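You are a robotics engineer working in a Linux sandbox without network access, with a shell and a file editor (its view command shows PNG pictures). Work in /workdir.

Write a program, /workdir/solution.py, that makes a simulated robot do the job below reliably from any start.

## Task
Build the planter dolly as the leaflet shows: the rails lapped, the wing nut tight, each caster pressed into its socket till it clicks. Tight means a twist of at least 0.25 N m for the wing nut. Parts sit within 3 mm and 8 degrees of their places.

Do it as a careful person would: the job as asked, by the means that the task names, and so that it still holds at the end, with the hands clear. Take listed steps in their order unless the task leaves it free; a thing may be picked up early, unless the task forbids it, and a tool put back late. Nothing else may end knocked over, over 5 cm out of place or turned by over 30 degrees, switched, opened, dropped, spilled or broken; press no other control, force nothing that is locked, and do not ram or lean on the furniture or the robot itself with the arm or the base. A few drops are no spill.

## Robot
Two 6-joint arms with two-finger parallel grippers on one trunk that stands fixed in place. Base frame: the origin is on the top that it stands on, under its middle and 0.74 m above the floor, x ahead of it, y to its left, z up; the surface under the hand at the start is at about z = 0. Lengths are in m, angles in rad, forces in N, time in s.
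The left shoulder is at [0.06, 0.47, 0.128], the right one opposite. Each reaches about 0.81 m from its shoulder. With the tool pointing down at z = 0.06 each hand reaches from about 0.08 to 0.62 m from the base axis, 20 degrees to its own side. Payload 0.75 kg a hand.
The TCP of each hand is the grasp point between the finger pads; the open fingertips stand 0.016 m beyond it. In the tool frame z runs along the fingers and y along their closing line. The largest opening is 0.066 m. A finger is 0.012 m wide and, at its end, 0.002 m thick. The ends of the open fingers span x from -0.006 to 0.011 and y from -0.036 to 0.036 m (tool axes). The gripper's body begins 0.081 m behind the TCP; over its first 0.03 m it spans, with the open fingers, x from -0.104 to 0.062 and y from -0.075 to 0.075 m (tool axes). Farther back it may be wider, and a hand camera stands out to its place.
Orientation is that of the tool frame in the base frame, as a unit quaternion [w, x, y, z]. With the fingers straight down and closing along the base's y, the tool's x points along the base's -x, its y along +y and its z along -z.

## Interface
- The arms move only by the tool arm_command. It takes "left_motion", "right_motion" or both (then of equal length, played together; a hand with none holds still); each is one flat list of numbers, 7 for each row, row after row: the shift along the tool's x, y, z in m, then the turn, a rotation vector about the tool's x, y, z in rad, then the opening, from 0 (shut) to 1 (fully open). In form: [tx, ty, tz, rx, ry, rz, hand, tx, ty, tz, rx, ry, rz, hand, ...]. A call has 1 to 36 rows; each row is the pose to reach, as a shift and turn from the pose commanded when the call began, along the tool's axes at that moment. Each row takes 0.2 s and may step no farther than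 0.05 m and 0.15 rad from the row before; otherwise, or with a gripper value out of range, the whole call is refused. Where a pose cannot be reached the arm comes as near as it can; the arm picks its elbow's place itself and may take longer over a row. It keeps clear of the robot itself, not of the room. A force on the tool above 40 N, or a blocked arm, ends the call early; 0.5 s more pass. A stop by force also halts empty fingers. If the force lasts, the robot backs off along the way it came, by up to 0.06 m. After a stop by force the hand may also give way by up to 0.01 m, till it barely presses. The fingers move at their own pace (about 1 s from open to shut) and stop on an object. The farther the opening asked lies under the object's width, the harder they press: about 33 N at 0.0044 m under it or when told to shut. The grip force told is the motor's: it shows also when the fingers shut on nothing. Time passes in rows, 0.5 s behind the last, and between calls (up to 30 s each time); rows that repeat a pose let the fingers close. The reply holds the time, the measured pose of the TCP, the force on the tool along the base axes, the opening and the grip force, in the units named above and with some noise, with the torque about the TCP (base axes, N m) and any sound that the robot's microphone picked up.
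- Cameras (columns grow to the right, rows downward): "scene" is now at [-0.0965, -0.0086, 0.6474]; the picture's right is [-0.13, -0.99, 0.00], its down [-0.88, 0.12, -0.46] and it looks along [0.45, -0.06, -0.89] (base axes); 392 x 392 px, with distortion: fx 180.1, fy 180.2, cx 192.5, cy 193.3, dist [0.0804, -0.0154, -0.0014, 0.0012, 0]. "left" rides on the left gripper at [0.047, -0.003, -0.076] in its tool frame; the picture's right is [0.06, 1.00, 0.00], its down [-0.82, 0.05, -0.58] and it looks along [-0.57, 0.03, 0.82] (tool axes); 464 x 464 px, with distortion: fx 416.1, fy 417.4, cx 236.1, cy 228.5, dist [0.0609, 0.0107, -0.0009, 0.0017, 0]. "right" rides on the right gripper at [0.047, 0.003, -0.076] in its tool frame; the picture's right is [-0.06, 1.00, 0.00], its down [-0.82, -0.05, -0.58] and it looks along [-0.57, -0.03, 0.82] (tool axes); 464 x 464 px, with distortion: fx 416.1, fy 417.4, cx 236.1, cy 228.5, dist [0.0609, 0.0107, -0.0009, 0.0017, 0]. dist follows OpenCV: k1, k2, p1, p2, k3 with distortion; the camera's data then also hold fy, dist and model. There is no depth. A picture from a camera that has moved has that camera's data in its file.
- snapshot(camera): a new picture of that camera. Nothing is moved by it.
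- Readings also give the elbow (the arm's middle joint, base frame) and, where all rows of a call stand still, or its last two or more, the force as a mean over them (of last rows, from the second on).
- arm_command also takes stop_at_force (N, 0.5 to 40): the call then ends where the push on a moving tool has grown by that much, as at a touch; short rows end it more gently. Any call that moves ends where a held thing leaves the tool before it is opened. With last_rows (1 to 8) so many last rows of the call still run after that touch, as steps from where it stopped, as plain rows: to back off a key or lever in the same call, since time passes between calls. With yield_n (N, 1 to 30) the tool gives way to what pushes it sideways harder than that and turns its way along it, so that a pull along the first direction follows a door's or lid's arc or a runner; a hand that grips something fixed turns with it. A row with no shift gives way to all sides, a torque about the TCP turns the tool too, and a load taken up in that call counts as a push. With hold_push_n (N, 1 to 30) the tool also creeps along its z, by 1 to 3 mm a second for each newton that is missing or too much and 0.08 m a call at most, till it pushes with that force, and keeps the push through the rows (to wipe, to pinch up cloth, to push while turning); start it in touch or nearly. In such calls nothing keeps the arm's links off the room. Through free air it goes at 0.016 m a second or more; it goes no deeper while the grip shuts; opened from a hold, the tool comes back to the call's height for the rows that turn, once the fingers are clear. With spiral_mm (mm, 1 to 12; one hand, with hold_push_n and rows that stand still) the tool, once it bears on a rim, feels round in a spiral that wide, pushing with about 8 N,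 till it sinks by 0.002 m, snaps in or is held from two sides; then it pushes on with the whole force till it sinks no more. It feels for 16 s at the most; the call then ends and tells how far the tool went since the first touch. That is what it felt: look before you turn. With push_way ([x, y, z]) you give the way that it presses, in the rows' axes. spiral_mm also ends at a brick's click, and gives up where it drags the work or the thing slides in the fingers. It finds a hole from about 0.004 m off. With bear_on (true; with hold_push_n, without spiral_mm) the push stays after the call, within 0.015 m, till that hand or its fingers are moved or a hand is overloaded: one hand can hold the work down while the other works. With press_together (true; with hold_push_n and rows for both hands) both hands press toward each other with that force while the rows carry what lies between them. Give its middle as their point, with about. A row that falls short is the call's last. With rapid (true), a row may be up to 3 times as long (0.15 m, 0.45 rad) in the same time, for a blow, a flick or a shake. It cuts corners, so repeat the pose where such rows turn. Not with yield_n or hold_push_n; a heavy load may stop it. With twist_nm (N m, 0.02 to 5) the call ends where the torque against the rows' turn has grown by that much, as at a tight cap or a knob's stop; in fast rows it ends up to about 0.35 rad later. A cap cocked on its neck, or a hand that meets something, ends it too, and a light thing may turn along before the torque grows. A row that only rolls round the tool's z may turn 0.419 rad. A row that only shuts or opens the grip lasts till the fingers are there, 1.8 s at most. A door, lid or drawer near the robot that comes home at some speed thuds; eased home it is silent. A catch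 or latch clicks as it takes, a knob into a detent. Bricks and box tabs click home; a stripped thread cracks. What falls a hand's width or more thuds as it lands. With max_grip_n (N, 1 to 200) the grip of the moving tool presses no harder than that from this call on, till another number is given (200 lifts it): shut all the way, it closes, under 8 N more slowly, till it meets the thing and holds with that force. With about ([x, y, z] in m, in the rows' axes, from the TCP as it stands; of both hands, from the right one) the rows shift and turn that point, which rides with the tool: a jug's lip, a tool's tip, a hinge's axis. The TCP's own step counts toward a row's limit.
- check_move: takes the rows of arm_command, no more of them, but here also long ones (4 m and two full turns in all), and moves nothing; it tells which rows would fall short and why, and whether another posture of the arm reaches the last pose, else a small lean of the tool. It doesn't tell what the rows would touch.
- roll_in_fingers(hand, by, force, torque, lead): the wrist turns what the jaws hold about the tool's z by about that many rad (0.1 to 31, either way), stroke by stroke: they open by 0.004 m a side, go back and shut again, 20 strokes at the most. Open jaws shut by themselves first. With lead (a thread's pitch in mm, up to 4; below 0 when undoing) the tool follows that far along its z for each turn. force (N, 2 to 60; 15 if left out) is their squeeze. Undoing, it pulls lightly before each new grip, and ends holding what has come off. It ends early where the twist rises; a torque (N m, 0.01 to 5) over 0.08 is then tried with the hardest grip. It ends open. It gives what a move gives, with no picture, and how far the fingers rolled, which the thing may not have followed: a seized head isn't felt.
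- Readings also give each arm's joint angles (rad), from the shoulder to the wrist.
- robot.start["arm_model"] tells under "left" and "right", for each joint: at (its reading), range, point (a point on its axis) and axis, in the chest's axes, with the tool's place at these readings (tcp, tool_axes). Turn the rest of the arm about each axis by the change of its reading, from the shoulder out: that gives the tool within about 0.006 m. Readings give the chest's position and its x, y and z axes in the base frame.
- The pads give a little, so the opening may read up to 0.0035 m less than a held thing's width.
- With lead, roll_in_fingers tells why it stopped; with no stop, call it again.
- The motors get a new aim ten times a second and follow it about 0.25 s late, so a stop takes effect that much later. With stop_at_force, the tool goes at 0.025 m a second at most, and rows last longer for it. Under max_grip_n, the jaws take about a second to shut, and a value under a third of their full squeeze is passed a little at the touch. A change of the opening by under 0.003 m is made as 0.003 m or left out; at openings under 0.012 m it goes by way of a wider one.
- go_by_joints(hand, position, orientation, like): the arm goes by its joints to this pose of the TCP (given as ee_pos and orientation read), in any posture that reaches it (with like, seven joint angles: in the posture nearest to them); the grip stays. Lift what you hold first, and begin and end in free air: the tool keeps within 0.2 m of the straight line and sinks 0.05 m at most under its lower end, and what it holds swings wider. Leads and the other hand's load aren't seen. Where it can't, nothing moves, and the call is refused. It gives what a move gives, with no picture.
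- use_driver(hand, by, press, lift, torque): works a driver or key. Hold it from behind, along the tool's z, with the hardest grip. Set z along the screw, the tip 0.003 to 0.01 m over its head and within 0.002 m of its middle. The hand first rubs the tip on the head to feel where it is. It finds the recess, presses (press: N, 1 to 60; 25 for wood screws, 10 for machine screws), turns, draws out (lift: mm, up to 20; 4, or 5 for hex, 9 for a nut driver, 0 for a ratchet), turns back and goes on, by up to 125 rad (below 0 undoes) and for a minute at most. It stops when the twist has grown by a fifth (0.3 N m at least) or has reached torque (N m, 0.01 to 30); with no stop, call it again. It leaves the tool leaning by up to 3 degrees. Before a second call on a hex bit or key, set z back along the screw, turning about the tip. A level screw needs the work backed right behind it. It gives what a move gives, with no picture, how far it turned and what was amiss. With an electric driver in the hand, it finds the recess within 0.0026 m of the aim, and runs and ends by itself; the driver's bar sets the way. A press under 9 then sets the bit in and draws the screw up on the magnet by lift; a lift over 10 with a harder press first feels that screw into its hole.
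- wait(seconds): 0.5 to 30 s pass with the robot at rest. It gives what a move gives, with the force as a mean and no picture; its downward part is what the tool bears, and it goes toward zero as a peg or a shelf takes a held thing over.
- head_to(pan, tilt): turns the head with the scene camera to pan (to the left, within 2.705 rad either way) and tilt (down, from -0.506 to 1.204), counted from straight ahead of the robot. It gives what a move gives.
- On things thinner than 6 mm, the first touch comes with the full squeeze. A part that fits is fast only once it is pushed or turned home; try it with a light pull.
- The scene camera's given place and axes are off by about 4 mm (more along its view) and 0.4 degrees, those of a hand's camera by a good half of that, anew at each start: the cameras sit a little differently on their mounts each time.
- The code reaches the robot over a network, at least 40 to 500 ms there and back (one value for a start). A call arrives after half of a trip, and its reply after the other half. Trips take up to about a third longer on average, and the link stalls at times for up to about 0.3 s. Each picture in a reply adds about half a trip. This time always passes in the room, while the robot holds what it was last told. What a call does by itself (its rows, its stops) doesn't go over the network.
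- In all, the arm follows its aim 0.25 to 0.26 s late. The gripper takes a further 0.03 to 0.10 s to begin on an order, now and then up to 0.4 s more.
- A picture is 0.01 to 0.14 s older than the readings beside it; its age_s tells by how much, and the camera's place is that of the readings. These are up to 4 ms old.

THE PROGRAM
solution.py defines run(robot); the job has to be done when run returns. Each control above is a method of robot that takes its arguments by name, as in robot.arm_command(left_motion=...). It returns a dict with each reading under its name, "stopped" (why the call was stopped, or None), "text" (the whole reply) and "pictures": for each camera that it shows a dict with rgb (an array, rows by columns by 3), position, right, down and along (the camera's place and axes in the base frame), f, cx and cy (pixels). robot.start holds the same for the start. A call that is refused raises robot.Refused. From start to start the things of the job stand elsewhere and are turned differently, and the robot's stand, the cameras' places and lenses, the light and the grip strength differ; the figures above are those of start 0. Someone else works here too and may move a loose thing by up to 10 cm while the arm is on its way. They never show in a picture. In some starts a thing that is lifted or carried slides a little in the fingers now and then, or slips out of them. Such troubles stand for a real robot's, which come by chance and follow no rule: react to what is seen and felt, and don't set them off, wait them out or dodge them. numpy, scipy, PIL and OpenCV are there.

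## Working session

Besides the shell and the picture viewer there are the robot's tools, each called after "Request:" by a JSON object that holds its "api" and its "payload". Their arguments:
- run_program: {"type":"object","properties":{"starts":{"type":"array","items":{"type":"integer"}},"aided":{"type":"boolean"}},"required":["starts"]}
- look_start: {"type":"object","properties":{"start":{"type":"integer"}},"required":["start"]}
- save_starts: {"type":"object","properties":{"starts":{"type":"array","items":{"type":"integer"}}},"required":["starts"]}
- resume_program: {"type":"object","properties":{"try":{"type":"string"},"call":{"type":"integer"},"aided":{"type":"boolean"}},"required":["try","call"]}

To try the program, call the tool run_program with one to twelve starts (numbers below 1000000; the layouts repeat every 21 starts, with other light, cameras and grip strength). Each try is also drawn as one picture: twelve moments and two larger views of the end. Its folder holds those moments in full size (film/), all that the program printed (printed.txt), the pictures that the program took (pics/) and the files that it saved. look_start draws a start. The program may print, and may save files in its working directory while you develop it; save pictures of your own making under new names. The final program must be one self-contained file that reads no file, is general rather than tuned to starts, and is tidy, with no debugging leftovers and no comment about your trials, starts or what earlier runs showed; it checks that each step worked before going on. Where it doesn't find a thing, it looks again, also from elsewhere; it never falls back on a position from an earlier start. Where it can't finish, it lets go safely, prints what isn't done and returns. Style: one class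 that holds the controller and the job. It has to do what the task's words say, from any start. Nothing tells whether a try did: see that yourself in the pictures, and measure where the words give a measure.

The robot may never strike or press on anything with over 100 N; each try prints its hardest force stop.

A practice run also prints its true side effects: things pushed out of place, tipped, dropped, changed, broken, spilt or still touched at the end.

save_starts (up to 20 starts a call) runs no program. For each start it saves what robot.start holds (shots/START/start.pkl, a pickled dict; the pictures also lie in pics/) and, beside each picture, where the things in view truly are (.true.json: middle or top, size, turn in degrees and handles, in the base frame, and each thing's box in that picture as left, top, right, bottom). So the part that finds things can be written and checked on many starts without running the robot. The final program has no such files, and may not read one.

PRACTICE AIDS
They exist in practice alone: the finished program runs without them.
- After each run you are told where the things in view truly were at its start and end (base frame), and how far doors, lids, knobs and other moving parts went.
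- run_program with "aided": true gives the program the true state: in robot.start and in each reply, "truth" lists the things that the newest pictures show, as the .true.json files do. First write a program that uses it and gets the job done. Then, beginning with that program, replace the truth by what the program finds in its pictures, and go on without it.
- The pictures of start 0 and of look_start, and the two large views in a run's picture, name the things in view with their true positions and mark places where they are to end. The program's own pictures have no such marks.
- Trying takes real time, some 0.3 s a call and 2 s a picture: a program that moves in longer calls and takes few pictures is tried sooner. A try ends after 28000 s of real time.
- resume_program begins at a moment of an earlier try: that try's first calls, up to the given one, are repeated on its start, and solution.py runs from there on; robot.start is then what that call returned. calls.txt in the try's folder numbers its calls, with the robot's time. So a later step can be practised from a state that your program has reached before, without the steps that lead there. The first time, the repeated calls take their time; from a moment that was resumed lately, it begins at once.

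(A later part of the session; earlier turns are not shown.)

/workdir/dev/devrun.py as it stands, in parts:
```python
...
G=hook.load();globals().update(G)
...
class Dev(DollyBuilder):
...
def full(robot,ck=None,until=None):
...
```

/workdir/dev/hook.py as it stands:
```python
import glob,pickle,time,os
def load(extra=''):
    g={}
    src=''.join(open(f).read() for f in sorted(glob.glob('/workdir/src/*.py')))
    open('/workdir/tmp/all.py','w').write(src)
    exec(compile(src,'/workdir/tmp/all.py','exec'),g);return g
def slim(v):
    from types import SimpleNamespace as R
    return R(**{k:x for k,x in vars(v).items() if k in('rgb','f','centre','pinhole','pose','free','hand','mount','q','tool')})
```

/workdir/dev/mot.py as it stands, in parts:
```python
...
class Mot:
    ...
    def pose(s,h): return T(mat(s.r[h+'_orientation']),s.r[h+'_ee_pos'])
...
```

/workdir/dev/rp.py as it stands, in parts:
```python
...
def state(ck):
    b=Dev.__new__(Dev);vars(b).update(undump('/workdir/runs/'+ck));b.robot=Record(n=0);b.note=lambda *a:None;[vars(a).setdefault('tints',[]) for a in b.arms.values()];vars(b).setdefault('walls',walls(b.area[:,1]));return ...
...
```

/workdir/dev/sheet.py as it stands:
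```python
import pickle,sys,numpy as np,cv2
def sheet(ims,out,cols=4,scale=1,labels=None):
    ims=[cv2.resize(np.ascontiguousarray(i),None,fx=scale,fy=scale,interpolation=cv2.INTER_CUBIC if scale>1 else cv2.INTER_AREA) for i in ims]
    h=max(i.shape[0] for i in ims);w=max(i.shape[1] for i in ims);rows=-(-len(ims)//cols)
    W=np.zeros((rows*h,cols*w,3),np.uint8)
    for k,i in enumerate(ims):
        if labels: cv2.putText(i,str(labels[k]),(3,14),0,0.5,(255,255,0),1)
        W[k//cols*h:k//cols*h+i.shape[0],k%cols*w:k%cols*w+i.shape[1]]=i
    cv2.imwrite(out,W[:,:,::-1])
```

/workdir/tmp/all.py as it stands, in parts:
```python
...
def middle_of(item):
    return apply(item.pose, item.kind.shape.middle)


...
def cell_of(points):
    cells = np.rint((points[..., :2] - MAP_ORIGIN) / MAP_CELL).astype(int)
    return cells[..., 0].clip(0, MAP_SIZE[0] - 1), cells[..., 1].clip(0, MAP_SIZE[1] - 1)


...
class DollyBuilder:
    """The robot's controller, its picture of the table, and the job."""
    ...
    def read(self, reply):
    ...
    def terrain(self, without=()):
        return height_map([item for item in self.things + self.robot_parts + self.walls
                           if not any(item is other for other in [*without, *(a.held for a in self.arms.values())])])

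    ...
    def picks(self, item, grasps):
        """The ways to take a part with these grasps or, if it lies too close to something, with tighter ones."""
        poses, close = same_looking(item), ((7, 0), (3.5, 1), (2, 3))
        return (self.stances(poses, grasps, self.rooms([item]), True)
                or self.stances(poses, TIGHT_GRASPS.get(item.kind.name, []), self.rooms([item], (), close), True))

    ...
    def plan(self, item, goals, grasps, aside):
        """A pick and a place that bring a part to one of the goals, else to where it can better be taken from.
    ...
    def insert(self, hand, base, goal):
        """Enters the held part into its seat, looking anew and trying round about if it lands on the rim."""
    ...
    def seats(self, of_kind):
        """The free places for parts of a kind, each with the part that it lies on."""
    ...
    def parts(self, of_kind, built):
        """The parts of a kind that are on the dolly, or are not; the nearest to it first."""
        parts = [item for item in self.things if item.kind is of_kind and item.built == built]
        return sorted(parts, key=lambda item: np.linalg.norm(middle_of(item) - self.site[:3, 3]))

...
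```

Request:
{"api": "resume_program", "payload": {"try": "runs/063_start58", "call": 71}}

```text
start 58: the program ran to its end; ended at 592 s after 204 calls; force stops 0; side effects: none; picture: runs/066_start58/film.png
truly, at the start (base frame, m): bolt rail middle [0.475, -0.037, 0.02], turned 118.0 degrees; cross rail middle [0.204, 0.255, 0.013], turned -88.0 degrees; caster socket middle [0.379, 0.343, 0.016], turned 4.0 degrees; caster socket middle [0.346, 0.18, 0.016], turned -49.0 degrees; caster socket middle [0.265, 0.116, 0.016], turned -91.0 degrees; caster socket middle [0.434, 0.208, 0.016], turned 167.0 degrees; wing nut middle [0.116, 0.124, 0.009], turned -42.0 degrees; stem caster middle [0.317, -0.006, 0.013], turned 91.0 degrees; stem caster middle [0.134, -0.091, 0.013], turned -90.0 degrees; stem caster middle [0.216, -0.379, 0.013], turned -172.0 degrees; stem caster middle [0.494, -0.236, 0.013], turned -46.0 degrees; caster block middle [0.32, -0.255, 0.018], turned -90.0 degrees; caster block middle [0.215, -0.215, 0.018], turned -90.0 degrees; socket block middle [0.28, 0.325, 0.013], turned -90.0 degrees; leaflet middle [0.69, -0.048, 0.133], turned -87.0 degrees
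truly, at the end (base frame, m): bolt rail middle [0.475, -0.037, 0.02], turned 118.0 degrees; cross rail middle [0.204, 0.255, 0.013], turned -88.0 degrees; caster socket middle [0.379, 0.343, 0.016], turned 4.0 degrees; caster socket middle [0.346, 0.18, 0.016], turned -49.0 degrees; caster socket middle [0.106, 0.209, 0.016], turned -92.0 degrees; caster socket middle [0.434, 0.208, 0.016], turned 167.0 degrees; wing nut middle [0.103, 0.118, 0.009], turned -1.0 degrees; stem caster middle [0.524, 0.295, 0.013], turned 0.0 degrees; stem caster middle [0.134, -0.091, 0.013], turned -90.0 degrees; stem caster middle [0.216, -0.379, 0.013], turned -172.0 degrees; stem caster middle [0.494, -0.236, 0.013], turned -46.0 degrees; socket block middle [0.28, 0.325, 0.013], turned -90.0 degrees; caster block middle [0.32, -0.255, 0.018], turned -90.0 degrees; leaflet middle [0.69, -0.048, 0.133], turned -87.0 degrees; caster block middle [0.215, -0.215, 0.018], turned -90.0 degrees
TEST hub dia [0. 1. 0.] [ 0. -0. -1.]
#79 shut left [[-0.1  0.2  0.6] mm [ 0.2  0.2 -0.1] deg] 15.200
#82 held wing nut score 0.55/0.23 [[-0.7  0.1  2.2] mm [-0.  -5.3 -0.2] deg]
#86 down left [[1.6 0.2 1.1] mm [0.1 0.1 0. ] deg]
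   ok
TEST hub faces [0. 1. 0.] [-0. -0. -1.]
#96 shut left [[ 0.5 -0.4  0.7] mm [0.  0.3 0.1] deg] 12.500
#99 held wing nut score 0.51/0.46 [[0.3 0.1 0.3] mm [2.8 0.2 0.4] deg]
#103 down left [[ 0.1 -0.3  0.8] mm [ 0.3 -0.4  0.1] deg]
   ok
TEST hub dia [0. 1. 0.] [ 0.   -0.34 -0.94]
#116 shut left [[-0.2  0.7 -0.5] mm [ 0.1 -0.1 -0. ] deg] 14.800
#119 held wing nut score 0.45/0.19 [[-3.7  0.1  8.7] mm [-0.1 -9.2  0. ] deg]
#123 down left [[1.3 0.2 1.7] mm [ 0.7 -0.3  0.4] deg]
   ok
TEST hub faces [0. 1. 0.] [-0.26 -0.   -0.97]
#134 shut left [[-0.4 -0.3 -0.2] mm [-0.3  0.4  0.1] deg] 12.500
#137 held wing nut score 0.61/0.49 [[-2.2 -0.   1.3] mm [ 2.2  0.9 -0. ] deg]
#140 down left [[-0.4 -0.1 -0.2] mm [ 0.4  0.2 -0.3] deg]
   ok
no pick hub dia 125
TEST wings [0. 1. 0.] [ 0.  0. -1.]
#150 shut left [[-0.  -0.2  0.2] mm [0.1 0.1 0. ] deg] 39.800
#153 held wing nut score 0.46/0.44 [[-0.1  0.1  0.4] mm [-0.3 -1.1  0.5] deg]
#157 down left [[-0.1 -0.3 -0.1] mm [ 0.5 -0.2  0.1] deg]
   ok
TEST flange dia (tipping) [-0.  0.  1.] [-0.42  0.7  -0.57]
#167 shut right [[-0.8 -0.8  0.2] mm [-0.   0.  -0.3] deg] 22.200
#170 held socket score 0.59/0.50 [[ 0.2 -0.   0.4] mm [-0.1 -0.4  0.1] deg]
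#174 down right [[2.2 0.1 0.1] mm [ 0.  -0.1 -0.2] deg]
   ok
no pick flange faces
no pick ends
no pick flange faces
no pick ends
no pick -15/55
TEST 60/125 [-0.  1. -0.] [ 0.28  0.5  -0.82]
#184 shut right [[0.  0.8 0.7] mm [-0.  -0.1 -0. ] deg] 44.600
   FAIL the caster slipped out of the fingers
TEST stem 125 [-0.  1. -0.] [ 0.57 -0.03 -0.82]
#266 shut left [[-0.4  0.   1.7] mm [ 0.3 -0.1  0.1] deg] 6.800
#270 held caster score 0.47/0.41 [[-0.3  0.2 -0.2] mm [-2.2 -1.7 -1.7] deg]
#273 down left [[-0.4 -0.6  0. ] mm [-0.   0.  -0.2] deg]
   ok
```

```bash
cd /workdir; ls runs/065_start64/ck*; grep -A22 "^#185 " runs/066_start58/replies.txt | grep "^#\|right_ee\|right_wid\|stopp\|heard"; grep -A22 "^#186 " runs/066_start58/replies.txt | grep "^#\|right_ee\|right_wid\|stopp\|heard"; CK=$(ls runs/065_start64/ | grep ck | sort -V | sed -n 4p); echo $CK; cat > solution.py <<E
import sys; sys.path.insert(0,'/workdir/dev')
from devrun import *
def run(robot):
    Dev.quiet=('wiggle','settle','feed','stroke')
    adv=DollyBuilder.advance
    DollyBuilder.advance=lambda s: sum(i.kind is SOCKET and i.done for i in s.things)<4 and adv(s)
    G['SETBACKS']=3
    full(robot,'065_start64/$CK')
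E
```

```text
runs/065_start64/ck1127.pkl
runs/065_start64/ck1204.pkl
runs/065_start64/ck1279.pkl
runs/065_start64/ck1354.pkl
runs/065_start64/ck1423.pkl
runs/065_start64/ck1493.pkl
runs/065_start64/ck1562.pkl
runs/065_start64/ck1630.pkl
runs/065_start64/ck1699.pkl
runs/065_start64/ck1769.pkl
runs/065_start64/ck1837.pkl
#185 arm_command [20] {}
right_ee_pos: [0.3401, -0.0166, 0.0655]
right_width: 0.0
stopped in row 6 (right hand): the held thing left the tool; the commanded pose is now the measured one
#186 arm_command [1] {}
right_ee_pos: [0.3396, -0.0164, 0.0652]
right_width: 0.014
ck1354.pkl
```

Request:
{"api": "resume_program", "payload": {"try": "runs/065_start64", "call": 1354}}

```text
start 64: the program ran to its end; ended at 2983 s after 207 calls; force stops 0; side effects: none; picture: runs/067_start64/film.png
truly, at the start (base frame, m): bolt rail middle [0.344, -0.16, 0.02], turned 4.0 degrees; cross rail middle [0.207, 0.09, 0.013], turned -87.0 degrees; caster socket middle [0.117, 0.043, 0.016], turned -108.0 degrees; caster socket middle [0.415, 0.235, 0.016], turned 32.0 degrees; caster socket middle [0.29, -0.055, 0.016], turned 174.0 degrees; caster socket middle [0.326, -0.222, 0.016], turned -10.0 degrees; wing nut middle [0.094, -0.204, 0.009], turned 131.0 degrees; stem caster middle [0.32, -0.588, 0.013], turned -62.0 degrees; stem caster middle [0.507, -0.375, 0.013], turned -33.0 degrees; stem caster middle [0.301, -0.269, 0.013], turned 83.0 degrees; stem caster middle [0.531, -0.485, 0.013], turned -65.0 degrees; socket block middle [0.28, 0.125, 0.013], turned -90.0 degrees; caster block middle [0.32, -0.455, 0.018], turned -90.0 degrees; caster block middle [0.215, -0.415, 0.018], turned -90.0 degrees; leaflet middle [0.634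, -0.063, 0.133], turned -94.0 degrees
truly, at the end (base frame, m): bolt rail middle [0.312, -0.065, 0.02], turned -122.0 degrees; cross rail middle [0.312, -0.064, 0.013], turned -32.0 degrees; caster socket middle [0.418, -0.131, 0.023], turned -140.0 degrees; caster socket middle [0.379, 0.04, 0.023], turned 148.0 degrees; caster socket middle [0.207, 0.003, 0.023], turned -99.0 degrees; caster socket middle [0.246, -0.17, 0.023], turned 2.0 degrees; wing nut middle [0.312, -0.065, 0.038], turned 43.0 degrees; stem caster middle [0.32, -0.588, 0.013], turned -62.0 degrees; stem caster middle [0.507, -0.375, 0.013], turned -33.0 degrees; stem caster middle [0.301, -0.269, 0.013], turned 83.0 degrees; stem caster middle [0.531, -0.485, 0.013], turned -65.0 degrees; caster block middle [0.32, -0.455, 0.018], turned -90.0 degrees; caster block middle [0.215, -0.415, 0.018], turned -90.0 degrees
Setback: there was no way to move the socket from where it lay
Setback: there was no way to move the socket from where it lay
#1497 sighted socket score 0.60/0.49 0.992 [[-0.2 -0.3 -0.2] mm [-0.   0.   0.3] deg]
#1502 shut left [[0.2 0.5 1.1] mm [-0.1 -0.2 -0.1] deg] 22.000
#1505 held socket score 0.60/0.58 [[-0.  -0.1  0.3] mm [-0.2 -1.  -0.2] deg]
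#1508 down left [[-0.4  0.3  0.5] mm [-0.3 -0.3 -0. ] deg]
#1513 sighted socket score 0.60/0.55 0.990 [[ 1.1 -2.9 -0.7] mm [ 0.  -0.  -0.3] deg]
#1520 shut left [[-0.6  0.3 -0.2] mm [-0.2 -0.2  0.1] deg] 22.800
#1523 held socket score 0.74/0.71 [[0.4 0.1 0.4] mm [ 0.2  0.1 -0.1] deg]
#1526 down left [[0.  0.3 1. ] mm [ 0.  -0.3  0.1] deg]
#1531 sighted socket score 0.61/0.58 0.993 [[0.1 0.2 0.3] mm [-0. -0. -0.] deg]
#1535 shut left [[ 0.1 -0.4  1.1] mm [-0.1  0.3  0.2] deg] 22.600
#1538 held socket score 0.56/0.53 [[0.  0.1 0.1] mm [ 0.  -0.1  0.1] deg]
#1538 sighted bolt rail score 0.74/0.71 0.981 [[ 0.5 -0.5  0.1] mm [-0.  -0.   0.3] deg]
Not fitted: 4 x caster
#1561 END t=2983 cpu=45
```

```bash
cd /workdir/dev; grep "sweep\|survey" ../runs/067_start64/detail.txt | cut -c1-120; cat > k12.py <<'E'
from rp import *
ims=[]
for ck in ('063_start64/ck976','063_start64/ck1051','065_start64/ck1127','065_start64/ck1204','065_start64/ck1279','065_start64/ck1354',*[f[len('/workdir/runs/'):-4] for f in sorted(glob.glob('/workdir/runs/067_start64/ck14*'))]):
    b=state(ck+'.pkl');b.mishaps=Counter()
    it=b.parts(SOCKET,False)[0];P=b.picks(it,GRASPS['socket'])
    t=time.time();p=b.plan(it,[p for _,p in b.seats(SOCKET)],None,False)
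    print(ck,middle_of(it)*1000,it.pose[:3,2],len(P),Counter(round(w.grasp.width*1000) for w in P),p and [(w.hand,round(w.cost,1),w.grasp.width) for w in p[:2]],time.time()-t)
    H=b.terrain();i,j=cell_of(middle_of(it))
    ims.append(np.dstack([cv2.resize(np.uint8(np.clip(H*5000,0,255))[i-40:i+40,j-40:j+40],None,fx=3,fy=3,interpolation=0)]*3))
sheet(ims,'/workdir/tmp/a.png',4,1)
E
python3 k12.py
```

```text
#1423 survey [('cro', [314, -63, 13]), ('bol', [315, -63, 20]), ('soc', [420, -130, 23]), ('soc', [209, 4, 23]), ('soc',
#1493 survey [('cro', [315, -63, 13]), ('bol', [315, -63, 20]), ('soc', [420, -130, 23]), ('soc', [209, 4, 23]), ('soc',
063_start64/ck976 [315.59 112.45  11.67] [ 0.03 -1.   -0.  ] 12 Counter({12: 8, 31: 4}) [('left', np.float64(2.4), 0.012199999999999999), ('left', np.float64(1.5), 0.012199999999999999)] 6.466606616973877
063_start64/ck1051 [315.83  66.89  11.57] [ 0.28 -0.96 -0.  ] 6 Counter({12: 6}) [('left', np.float64(2.3), 0.012199999999999999), ('left', np.float64(1.5), 0.012199999999999999)] 5.556478500366211
065_start64/ck1127 [309.08  55.21  10.95] [ 0.22 -0.95  0.24] 6 Counter({12: 6}) [('left', np.float64(2.2), 0.012199999999999999), ('left', np.float64(1.5), 0.012199999999999999)] 5.171661853790283
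065_start64/ck1204 [299.97  36.51  12.43] [ 0.14 -0.99 -0.  ] 4 Counter({12: 4}) [('left', np.float64(2.8), 0.012199999999999999), ('left', np.float64(1.5), 0.012199999999999999)] 5.078063726425171
065_start64/ck1279 [287.35  17.79  12.33] [ 0.2  -0.98 -0.  ] 25 Counter({12: 13, 24: 12}) [('left', np.float64(1.9), 0.012199999999999999), ('left', np.float64(1.5), 0.012199999999999999)] 6.253764390945435
065_start64/ck1354 [276.85   9.54  11.78] [-0.5  -0.87 -0.  ] 0 Counter() None 0.3504316806793213
067_start64/ck1423 [276.73   9.37  11.91] [-0.5  -0.87 -0.  ] 0 Counter() None 0.3207519054412842
067_start64/ck1493 [276.93   9.34  12.15] [-0.5  -0.86 -0.  ] 2 Counter({24: 2}) [('left', np.float64(5.0), 0.024), ('left', np.float64(1.8), 0.024)] 4.84294319152832
```

View /workdir/tmp/a.png

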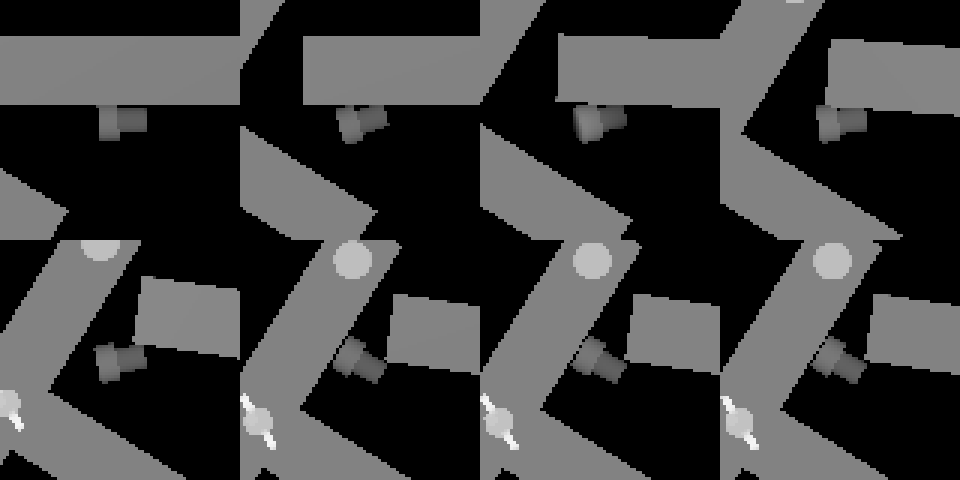

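```bash
cd /workdir && cp -r src tmp/src_w13a && python3 dev/build.py && wc -l solution.py && python3 -c "import ast;ast.parse(open('solution.py').read())" && ls runs | tail -5
```

```text
2114 lines; 113843 bytes; long: []
2114 solution.py
063_start65
064_start64
065_start64
066_start58
067_start64
```

```bash
cd /workdir && sed -n 1,420p solution.py
```

```text
"""Builds the planter dolly: laps the rails, tightens the wing nut, sets the sockets, presses in the casters.

The hand cameras survey the table. Specks of the table top that show in several pictures calibrate both
arms, and shape models fitted to the pictures' edges give the parts' poses. Every grasp is planned against
a height map of what was seen, and every step is checked by sight and feel before the next one begins.
"""
import itertools
import math
import re
from collections import Counter
from contextlib import suppress
from types import SimpleNamespace as Record

import cv2
import numpy as np
from scipy.ndimage import maximum_filter
from scipy.spatial import ConvexHull
from scipy.spatial.transform import Rotation

MM = 0.001
DEG = math.pi / 180
UP = np.array([0.0, 0.0, 1.0])


# ---------------------------------------------------------------- rigid motions

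def rx(angle):
    c, s = math.cos(angle), math.sin(angle)
    return np.array([[1, 0, 0], [0, c, -s], [0, s, c]])


def ry(angle):
    c, s = math.cos(angle), math.sin(angle)
    return np.array([[c, 0, s], [0, 1, 0], [-s, 0, c]])


def rz(angle):
    c, s = math.cos(angle), math.sin(angle)
    return np.array([[c, -s, 0], [s, c, 0], [0, 0, 1]])


def frame(turn=np.eye(3), place=(0, 0, 0)):
    pose = np.eye(4)
    pose[:3, :3], pose[:3, 3] = turn, place
    return pose


def inverse(pose):
    return frame(pose[:3, :3].T, -pose[:3, :3].T @ pose[:3, 3])


def shifted(pose, by):
    return frame(pose[:3, :3], pose[:3, 3] + by)


def apply(pose, points):
    return np.asarray(points) @ pose[:3, :3].T + pose[:3, 3]


def from_twist(twist):
    return frame(cv2.Rodrigues(np.array(twist[3:], float))[0], twist[:3])


def to_twist(pose):
    return np.r_[pose[:3, 3], Rotation.from_matrix(pose[:3, :3]).as_rotvec()]


def unit(vectors):
    return vectors / np.maximum(np.linalg.norm(vectors, axis=-1, keepdims=True), 1e-12)


def wrap(angle, period=2 * math.pi):
    return (angle + period / 2) % period - period / 2


def heading(pose):
    return math.atan2(pose[1, 0], pose[0, 0])


def apart(a, b):
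    """Distance and angle between two poses."""
    cosine = (np.trace(a[:3, :3].T @ b[:3, :3]) - 1) / 2
    return np.linalg.norm(a[:3, 3] - b[:3, 3]), math.acos(np.clip(cosine, -1, 1))


# ---------------------------------------------------------------- the arms

HANDS = ('left', 'right')
SIDE = {'left': 1, 'right': -1}
SHOULDER = {hand: np.array([0.06, 0.47 * SIDE[hand], 0.128]) for hand in HANDS}
READING_SIGN = {'left': np.array([-1, 1, 1, -1, 1, -1]), 'right': np.ones(6)}
UPPER_ARM, FOREARM, WRIST_TO_TCP = np.array([0.05955, 0, 0.3]), 0.3, 0.1997
JOINT_LOW = np.array([-2.6, -1.6, 0.5, -2.0, 0.3, -2.95])
JOINT_HIGH = np.array([2.6, 1.17, 2.85, 2.0, 2.12, 2.95])
JOINT_PLAY = np.array([2.8, 17, 4.2, 2.2, 2.4, 2.2]) / 1000
JOINT_STIFFNESS = np.array([200, 200, 200, 60, 60, 60])
TOOL_DOWN = np.diag([-1.0, 1.0, -1.0])


def arm_chain(hand, q):
    """The tool's pose, and a point on and the direction of each joint's axis."""
    base = rz(q[0])
    upper = base @ ry(q[1])
    fore = upper @ ry(q[2])
    rolled = fore @ rz(q[3])
    tool = rolled @ ry(q[4]) @ rz(q[5])
    elbow = SHOULDER[hand] + upper @ UPPER_ARM
    wrist = elbow + fore[:, 2] * FOREARM
    points = np.array([SHOULDER[hand], SHOULDER[hand], elbow, wrist, wrist, wrist])
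    axes = np.array([UP, base[:, 1], base[:, 1], fore[:, 2], rolled[:, 1], tool[:, 2]])
    return frame(tool, wrist + tool[:, 2] * WRIST_TO_TCP), points, axes


def forward(hand, q):
    return arm_chain(hand, q)[0]


def backward(hand, pose):
    """The elbow-up joint angles that give this tool pose; None if it is out of reach."""
    x, y, z = pose[:3, 3] - pose[:3, 2] * WRIST_TO_TCP - SHOULDER[hand]
    out, upper, kink = math.hypot(x, y), math.hypot(*UPPER_ARM), math.atan2(UPPER_ARM[0], UPPER_ARM[2])
    cosine = (out * out + z * z - upper * upper - FOREARM ** 2) / (2 * upper * FOREARM)
    if abs(cosine) >= 1:
        return None
    bend = math.acos(cosine)
    pan = math.atan2(y, x)
    lift = math.atan2(out, z) - math.atan2(FOREARM * math.sin(bend), upper + FOREARM * cosine) - kink
    wrist = (rz(pan) @ ry(lift + bend + kink)).T @ pose[:3, :3]
    return np.array([pan, lift, bend + kink, math.atan2(wrist[1, 2], wrist[0, 2]),
                     math.acos(np.clip(wrist[2, 2], -1, 1)), math.atan2(wrist[2, 1], -wrist[2, 0])])


def nearby_joints(hand, q, pose):
    """The joint angles that give a pose very near to that of q."""
    tool, points, axes = arm_chain(hand, q)
    slope = np.c_[np.cross(axes, tool[:3, 3] - points), axes].T
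    miss = np.r_[pose[:3, 3] - tool[:3, 3], to_twist(pose @ inverse(tool))[3:]]
    return q + np.linalg.lstsq(slope, miss, rcond=1e-3)[0]


def sag(hand, q):
    """How far each soft joint's command has to lie beyond its angle to carry the arm's weight."""
    tool, points, axes = arm_chain(hand, q)
    tool_lever = np.cross(axes, tool[:3, 3] - points)[:, 2]
    wrist_lever = np.cross(axes, points[4] - points)[:, 2]
    return tool_lever * [0, 0.02, 0.012, 0.037, 0.015, 0] + wrist_lever * [0, 0.018, 0.008, 0, 0, 0]


def bearing(hand, q, force):
    """How far the joints' commands have to lead for a blocked tool to press straight down with this force."""
    tool, points, axes = arm_chain(hand, q)
    lever = np.cross(axes, tool[:3, 3] - points)[:, 2]
    return -force * lever / JOINT_STIFFNESS - JOINT_PLAY * np.tanh(lever / 0.05)


def opening_for(width):
    return float(np.interp(width / MM, [0, 10, 20, 32.8, 50, 66], [0, 0.15, 0.3, 0.5, 0.75, 1]))


# ---------------------------------------------------------------- shapes (drawn in mm, kept in m)

AXLE = 12, 0, 35


def solid(corners):
    corners = np.asarray(corners, float) * MM
    middle = (corners.max(0) + corners.min(0)) / 2
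    hull = ConvexHull(corners)
    return Record(corners=corners[hull.vertices], faces=corners[hull.simplices], middle=middle,
                  planes=np.unique(np.round(hull.equations, 6), axis=0),
                  radius=np.linalg.norm(corners - middle, axis=1).max())


def skin(solids, spacing):
    """Points spread over the faces of convex solids."""
    points = []
    for face in np.concatenate([s.faces for s in solids]):
        n = math.ceil(np.linalg.norm(face - np.roll(face, 1, 0), axis=1).max() / spacing)
        shares = [(i, j, n - i - j) for i in range(n + 1) for j in range(n + 1 - i)]
        points.append(np.array(shares) @ face / n)
    points = np.concatenate([s.corners for s in solids] + points)
    return points[np.unique(np.round(points / spacing * 1.5), axis=0, return_index=True)[1]]


def lathe(profile, at=(0, 0, 0), axes=(0, 1, 2), sides=32, creases=True, cuts=()):
    """A turned piece. profile: (radius, height) up its outside; cuts: where a new convex part begins."""
    def point(radius, height, angle):
        return np.array([radius * math.cos(angle), radius * math.sin(angle), height])[list(axes)]

    step = 2 * math.pi / sides
    slopes = np.diff(np.array(profile, float), axis=0)
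    normals = unit(np.c_[slopes[:, 1], -slopes[:, 0]])
    edges = []
    for angle, (k, corner) in itertools.product(np.arange(sides) * step, enumerate(profile[:-1])):
        start = point(*corner, angle) + at
        if k > 0 and corner[0] > 0:
            edges.append((start, point(*corner, angle + step) + at, point(*normals[k - 1], angle + step / 2),
                          point(*normals[k], angle + step / 2), creases and normals[k - 1] @ normals[k] < 0.9))
        if normals[k][0] > 0.1:
            edges.append((start, point(*profile[k + 1], angle) + at, point(*normals[k], angle - step / 2),
                          point(*normals[k], angle + step / 2), False))
    return edges, [[point(*corner, n * step) + at for corner in profile[i:j] for n in range(sides)]
                   for i, j in itertools.pairwise([0, *cuts, len(profile)])]


def prism(outline, y0, y1, convex_parts=None):
    """An outline of (x, z) corners, anticlockwise, pulled from y0 to y1."""
    sides = np.roll(outline, -1, 0) - np.array(outline, float)
    normals = unit(np.c_[sides[:, 1], np.zeros(len(sides)), -sides[:, 0]])
    edges = []
    for k, ((x, z), (dx, dz)) in enumerate(zip(outline, sides)):
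        edges += [((x, y0, z), (x + dx, y0, z + dz), normals[k], (0, -1, 0), True),
                  ((x, y1, z), (x + dx, y1, z + dz), normals[k], (0, 1, 0), True),
                  ((x, y0, z), (x, y1, z), normals[k - 1], normals[k], normals[k - 1] @ normals[k] < 0.5)]
    return edges, [[(x, y, z) for x, z in part for y in (y0, y1)] for part in convex_parts or [outline]]


def rim(centre, radius, normal=(0, 0, 1)):
    """A circle drawn on a face: the mouth of a hole or the edge of a hub."""
    across = np.array([1.0, 0, 0]), np.cross(normal, [1.0, 0, 0])
    points = [centre + radius * (math.cos(a) * across[0] + math.sin(a) * across[1])
              for a in np.linspace(0, 2 * math.pi, 25)]
    return [(a, b, normal, normal, True) for a, b in itertools.pairwise(points)], []


def box(x0, x1, z0, z1):
    return [(x0, z0), (x1, z0), (x1, z1), (x0, z1)]


def shape(*pieces, relief=0):
    """relief: how deep inside the convex solids an edge may lie and still be seen."""
    edges = [edge for piece in pieces for edge in piece[0]]
    start, end, left, right, crease = (np.array(column, float) for column in zip(*edges))
    solids = [solid(corners) for piece in pieces for corners in piece[1]]
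    corners = np.concatenate([s.corners for s in solids])
    middle = (corners.max(0) + corners.min(0)) / 2
    return Record(start=start * MM, end=end * MM, left=left, right=right, crease=crease, solids=solids,
                  corners=corners, middle=middle, radius=np.linalg.norm(corners - middle, axis=1).max(),
                  skin=skin(solids, 7 * MM), relief=relief * MM)


def rail(with_bolt):
    notch = [(-150, 0), (150, 0), (150, 26), (23.1, 26), (23.1, 13), (-23.1, 13), (-23.1, 26), (-150, 26)]
    ends = [box(-150, -23.1, 0, 26), box(23.1, 150, 0, 26)]
    holes = [rim((x, 0, 26), 7.9) for x in (-125, 125)]
    if with_bolt:
        bolt = lathe([(4, 13), (4, 38.5), (3.1, 40.2), (0, 40.2)], sides=20, creases=False)
        return prism(notch, -22.5, 22.5, ends + [box(-150, 150, 0, 13)]), bolt, *holes
    flipped = [(x, 26 - z) for x, z in notch[::-1]]
    holes += [rim((0, 0, 26), 4.65), rim((0, 0, 13), 4.65, (0, 0, -1))]
    return prism(flipped, -22.5, 22.5, ends + [box(-150, 150, 13, 26)]), *holes


def crosswise(piece):
    edges, solids = piece
    turn = rz(90 * DEG).T
    return [(*(np.array(edge[:4]) @ turn), edge[4]) for edge in edges], [np.array(corners) @ turn for corners in solids]


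def socket_shape():
    return shape(lathe([(0, 0), (6.5, 0), (7.5, 0.9), (7.5, 18.8), (12, 18.8), (12, 29.6), (11.1, 31), (5.95, 31),
                        (4.35, 29.2), (4.35, 28)], cuts=(4,)), relief=2.6)


def nut_shape():
    wing = [(7, 3), (14, 5.85), (19.95, 14.4), (20.6, 16.7), (18.55, 21.5), (16.3, 22.9), (11.2, 21.6), (6.75, 13.2)]
    return shape(lathe([(0, 0), (9.05, 0), (9.05, 12.2), (8.55, 12.7), (0, 12.7)]), prism(wing, -1.9, 1.9),
                 prism([(-x, z) for x, z in wing[::-1]], -1.9, 1.9),
                 rim((0, 0, 12.7), 4.3), rim((0, 0, 0), 4.8, (0, 0, -1)))


def caster_shape():
    """The origin is under the collar, the stem points down, and the wheel's axle runs along y."""
    stem = [(0, -25.2), (3.9, -25.2), (3.9, 0), (9, 0), (9, 4), (13.4, 4), (13.4, 9), (0, 9)]
    fork = [(-11.8, 9.2), (13, 9.2), (19.2, 34), (18.3, 37.3), (16.2, 39.2), (13.6, 41), (11, 40.9), (6.7, 38.3)]
    tyre = [(0, -9.5), (18.9, -9.5), (22.85, -6), (22.85, 6), (18.9, 9.5), (0, 9.5)]
    axle = [(0, -14.4), (3.3, -14.4), (3.3, 14.4), (0, 14.4)]
    return shape(lathe(stem, sides=24, cuts=(3, 5)), prism(fork, 11.2, 12.75), prism(fork, -12.75, -11.2),
                 lathe(tyre, AXLE, (1, 2, 0)), lathe(axle, AXLE, (1, 2, 0), sides=16),
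                 *[rim(np.add(AXLE, (0, 10.1 * side, 0)), 15.1, (0, side, 0)) for side in (-1, 1)])


def block_shape(length, width, height, holes, radius):
    return shape(prism(box(-length / 2, length / 2, 0, height), -width / 2, width / 2),
                 *[rim((x, 0, height), radius) for x in holes])


def post_shape(foot_radius, foot_height, radius, height):
    profile = [(0, 0), (foot_radius, 0), (foot_radius, foot_height), (radius, foot_height), (radius, height)]
    return shape(lathe([*profile, (0, height)], sides=12, cuts=(3,)))


def finger_solid(side, width):
    """One finger in the tool frame, with the jaws this far apart."""
    sections = [(16, -0.5, 10, 0, 2), (-36, -24, 27, 4, 25), (-48, -25, 26, 5, 28), (-70, -19, 21, 6, 28)]
    return solid([(x, side * (y + width / MM / 2), z) for z, x0, x1, y0, y1 in sections
                  for x in (x0, x1) for y in (y0, y1)])


def fingertip_outline():
    """The edges of the fully open fingertips that the hand's camera sees against the table."""
    lines = [((7, 32.9, 16.4), (0.2, 32.9, 16.4)), ((-2.4, 33.2, 13.3), (-7.6, 34.7, -0.9)),
             ((9, 36.3, 13.9), (11.3, 41.2, 2.5))]
    start, end = np.concatenate([np.array(lines) * [1, side, 1] * MM for side in (-1, 1)]).transpose(1, 0, 2)
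    facing_camera = np.tile(-UP, (len(start), 1))
    return Record(start=start, end=end, left=facing_camera, right=facing_camera, crease=1, solids=[], relief=0)


def gripper_body():
    """Slide, camera, motor, bracket and wrist in the tool frame, each with some room to spare."""
    bracket = [(-108, -86), (-127, -119), (-78, -146), (-50, -110)]
    parts = [(box(-26, 26, -103, -66), 82), (box(36, 70, -98, -66), 16), (box(-48, 18, -141, -91), 36),
             (bracket, 32), (box(-46, 46, -240, -129), 46)]
    return [solid([(x, y, z) for x, z in outline for y in (-half, half)]) for outline, half in parts]


# ---------------------------------------------------------------- the things on the table

def resting(model, turn, floor=0.0):
    """The pose in which a shape, so turned, rests on this floor with its middle over the origin."""
    return frame(turn, np.r_[-turn[:2] @ model.middle, floor - (model.corners @ turn[2]).min()])


def kind(name, model, colour=None, count=0, rests=((0, 0, 180),), hue=0):
    """rests: its ways to lie on a level top, in degrees: tipped about x, then about y, and the turn after which
    it looks the same again. hue: 1 for red wood, -1 for yellow wood."""
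    rests = [Record(pose=resting(model, ry(pitch * DEG) @ rx(roll * DEG)), period=period * DEG)
             for roll, pitch, period in rests]
    return Record(name=name, shape=model, colour=colour, count=count, rests=rests, hue=hue)


TABLE, GREY, WOOD, ORANGE = range(4)
RAIL_TOP, HOLE_SPAN, BOLT_TOP = 26 * MM, 125 * MM, 40 * MM
SOCKET_NECK, SOCKET_HEIGHT = 19 * MM, 31 * MM

BOLT_RAIL = kind('bolt rail', shape(*rail(with_bolt=True)), WOOD, 1, hue=1)
CROSS_RAIL = kind('cross rail', shape(*rail(with_bolt=False)), WOOD, 1, hue=-1)
FRAME = kind('lapped rails', shape(*rail(with_bolt=True), *map(crosswise, rail(with_bolt=False))), WOOD, 1)
SOCKET_BLOCK = kind('socket block', block_shape(199, 44, 26, (-75, -25, 25, 75), 7.75), WOOD, 1, hue=-1)
CASTER_BLOCK = kind('caster block', block_shape(141, 70, 36, (-49, 49), 4.3), WOOD, 2, hue=-1)
SOCKET = kind('socket', socket_shape(), ORANGE, 4, ((0, 0, 0), (90, 0, 360), (180, 0, 0), (76, 0, 360)))
NUT = kind('wing nut', nut_shape(), GREY, 1, ((90, 0, 360), (0, 0, 180), (124, 0, 360)))
CASTER = kind('caster', caster_shape(), GREY, 4, ((90, 0, 360), (-90, 0, 360), (0, -95, 360), (0, 60, 360)))
LEAFLET = kind('leaflet', shape(prism([(0, 0), (193, 0), (165, 265), (150, 265)], -210, 210)), GREY, 1,
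               ((0, 0, 180), (180, 180, 180)))
RAILS, SMALL_PARTS = (BOLT_RAIL, CROSS_RAIL), (SOCKET, CASTER, NUT)
SEARCHES = (LEAFLET,), (*RAILS, CASTER_BLOCK, SOCKET_BLOCK), RAILS, (SOCKET,), (CASTER,), (NUT,)
MAST = kind('camera mast', post_shape(65, 30, 40, 700))
ARM_BASE = kind('arm base', post_shape(114, 25, 75, 170))
WALL = kind('wall', shape(prism(box(-200, 850, 0, 900), -100, 100)))
UNSEEN = kind('unseen things', shape(prism(box(-200, 850, 0, 100), -900, 900),
                                     prism([(500, 100), (850, 100), (850, 350), (620, 350)], -900, 900)))


def thing(of_kind, pose):
    """built: it is on the dolly and moves with it; clicked: it was heard to snap in; done: it is home and fast."""
    return Record(kind=of_kind, pose=pose, built=False, clicked=False, done=False)


def walls(edges):
    """Where walls may stand beside a table that reaches this far to the right and to the left."""
    return [thing(WALL, frame(place=(0, y, 0))) for y in (min(edges[0] - 0.26, -0.83), max(edges[1] + 0.26, 0.83))]


def middle_of(item):
    return apply(item.pose, item.kind.shape.middle)


def spacing_of(item, other):
    return np.linalg.norm(middle_of(item) - middle_of(other))


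# ---------------------------------------------------------------- height maps

MAP_ORIGIN, MAP_CELL, MAP_SIZE = np.array([-0.2, -0.9]), 2 * MM, (525, 900)


def cell_of(points):
    cells = np.rint((points[..., :2] - MAP_ORIGIN) / MAP_CELL).astype(int)
    return cells[..., 0].clip(0, MAP_SIZE[0] - 1), cells[..., 1].clip(0, MAP_SIZE[1] - 1)


def height_map(things):
    """The height of the highest thing over each cell of the table."""
    heights = np.zeros(MAP_SIZE, np.float32)
    for item in things:
        for part in item.kind.shape.solids:
            corners = apply(item.pose, part.corners)
            (x0, x1), (y0, y1) = cell_of(np.array([corners.min(0), corners.max(0)]))
            places = np.dstack(np.mgrid[x0:x1 + 1, y0:y1 + 1]) * MAP_CELL + MAP_ORIGIN
            normals = part.planes[:, :3] @ item.pose[:3, :3].T
            room = normals @ item.pose[:3, 3] - part.planes[:, 3] + 0.7 * MM * np.hypot(*normals[:, :2].T)
            level = (room - places @ normals[:, :2].T) / np.where(np.abs(normals[:, 2]) < 1e-6, 1e-6, normals[:, 2])
            roofs = normals[:, 2] > -1e-6
            top, bottom = level[..., roofs].min(2), level[..., ~roofs].max(2)
            patch = heights[x0:x1 + 1, y0:y1 + 1]
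            np.maximum(patch, np.where(top > bottom, top, 0), out=patch)
    return heights


def widened(heights, margin):
    return cv2.dilate(heights, disc(round(margin / MAP_CELL)))


def free_room(heights):
    """For each cell, how far away the nearest thing is."""
    return cv2.distanceTransform(np.uint8(heights == 0), cv2.DIST_L2, 5) * MAP_CELL


def headroom(heights, points):
    """How far the lowest of these points stays over what is under it."""
    return (points[..., 2] - heights[cell_of(points)]).min(-1)


# ---------------------------------------------------------------- pictures

GRADIENT_UNIT, NEAREST = np.float32(1 / 64), 0.01


def undistorted(picture):
```

```bash
cd /workdir && cp solution.py tmp/solution_v068.py && grep -n "note\|open(\|pickle\|imwrite" solution.py | head; free -m
```

```text
               total        used        free      shared  buff/cache   available
Mem:            3984         401        3463          13         382        3583
Swap:              0           0           0
```

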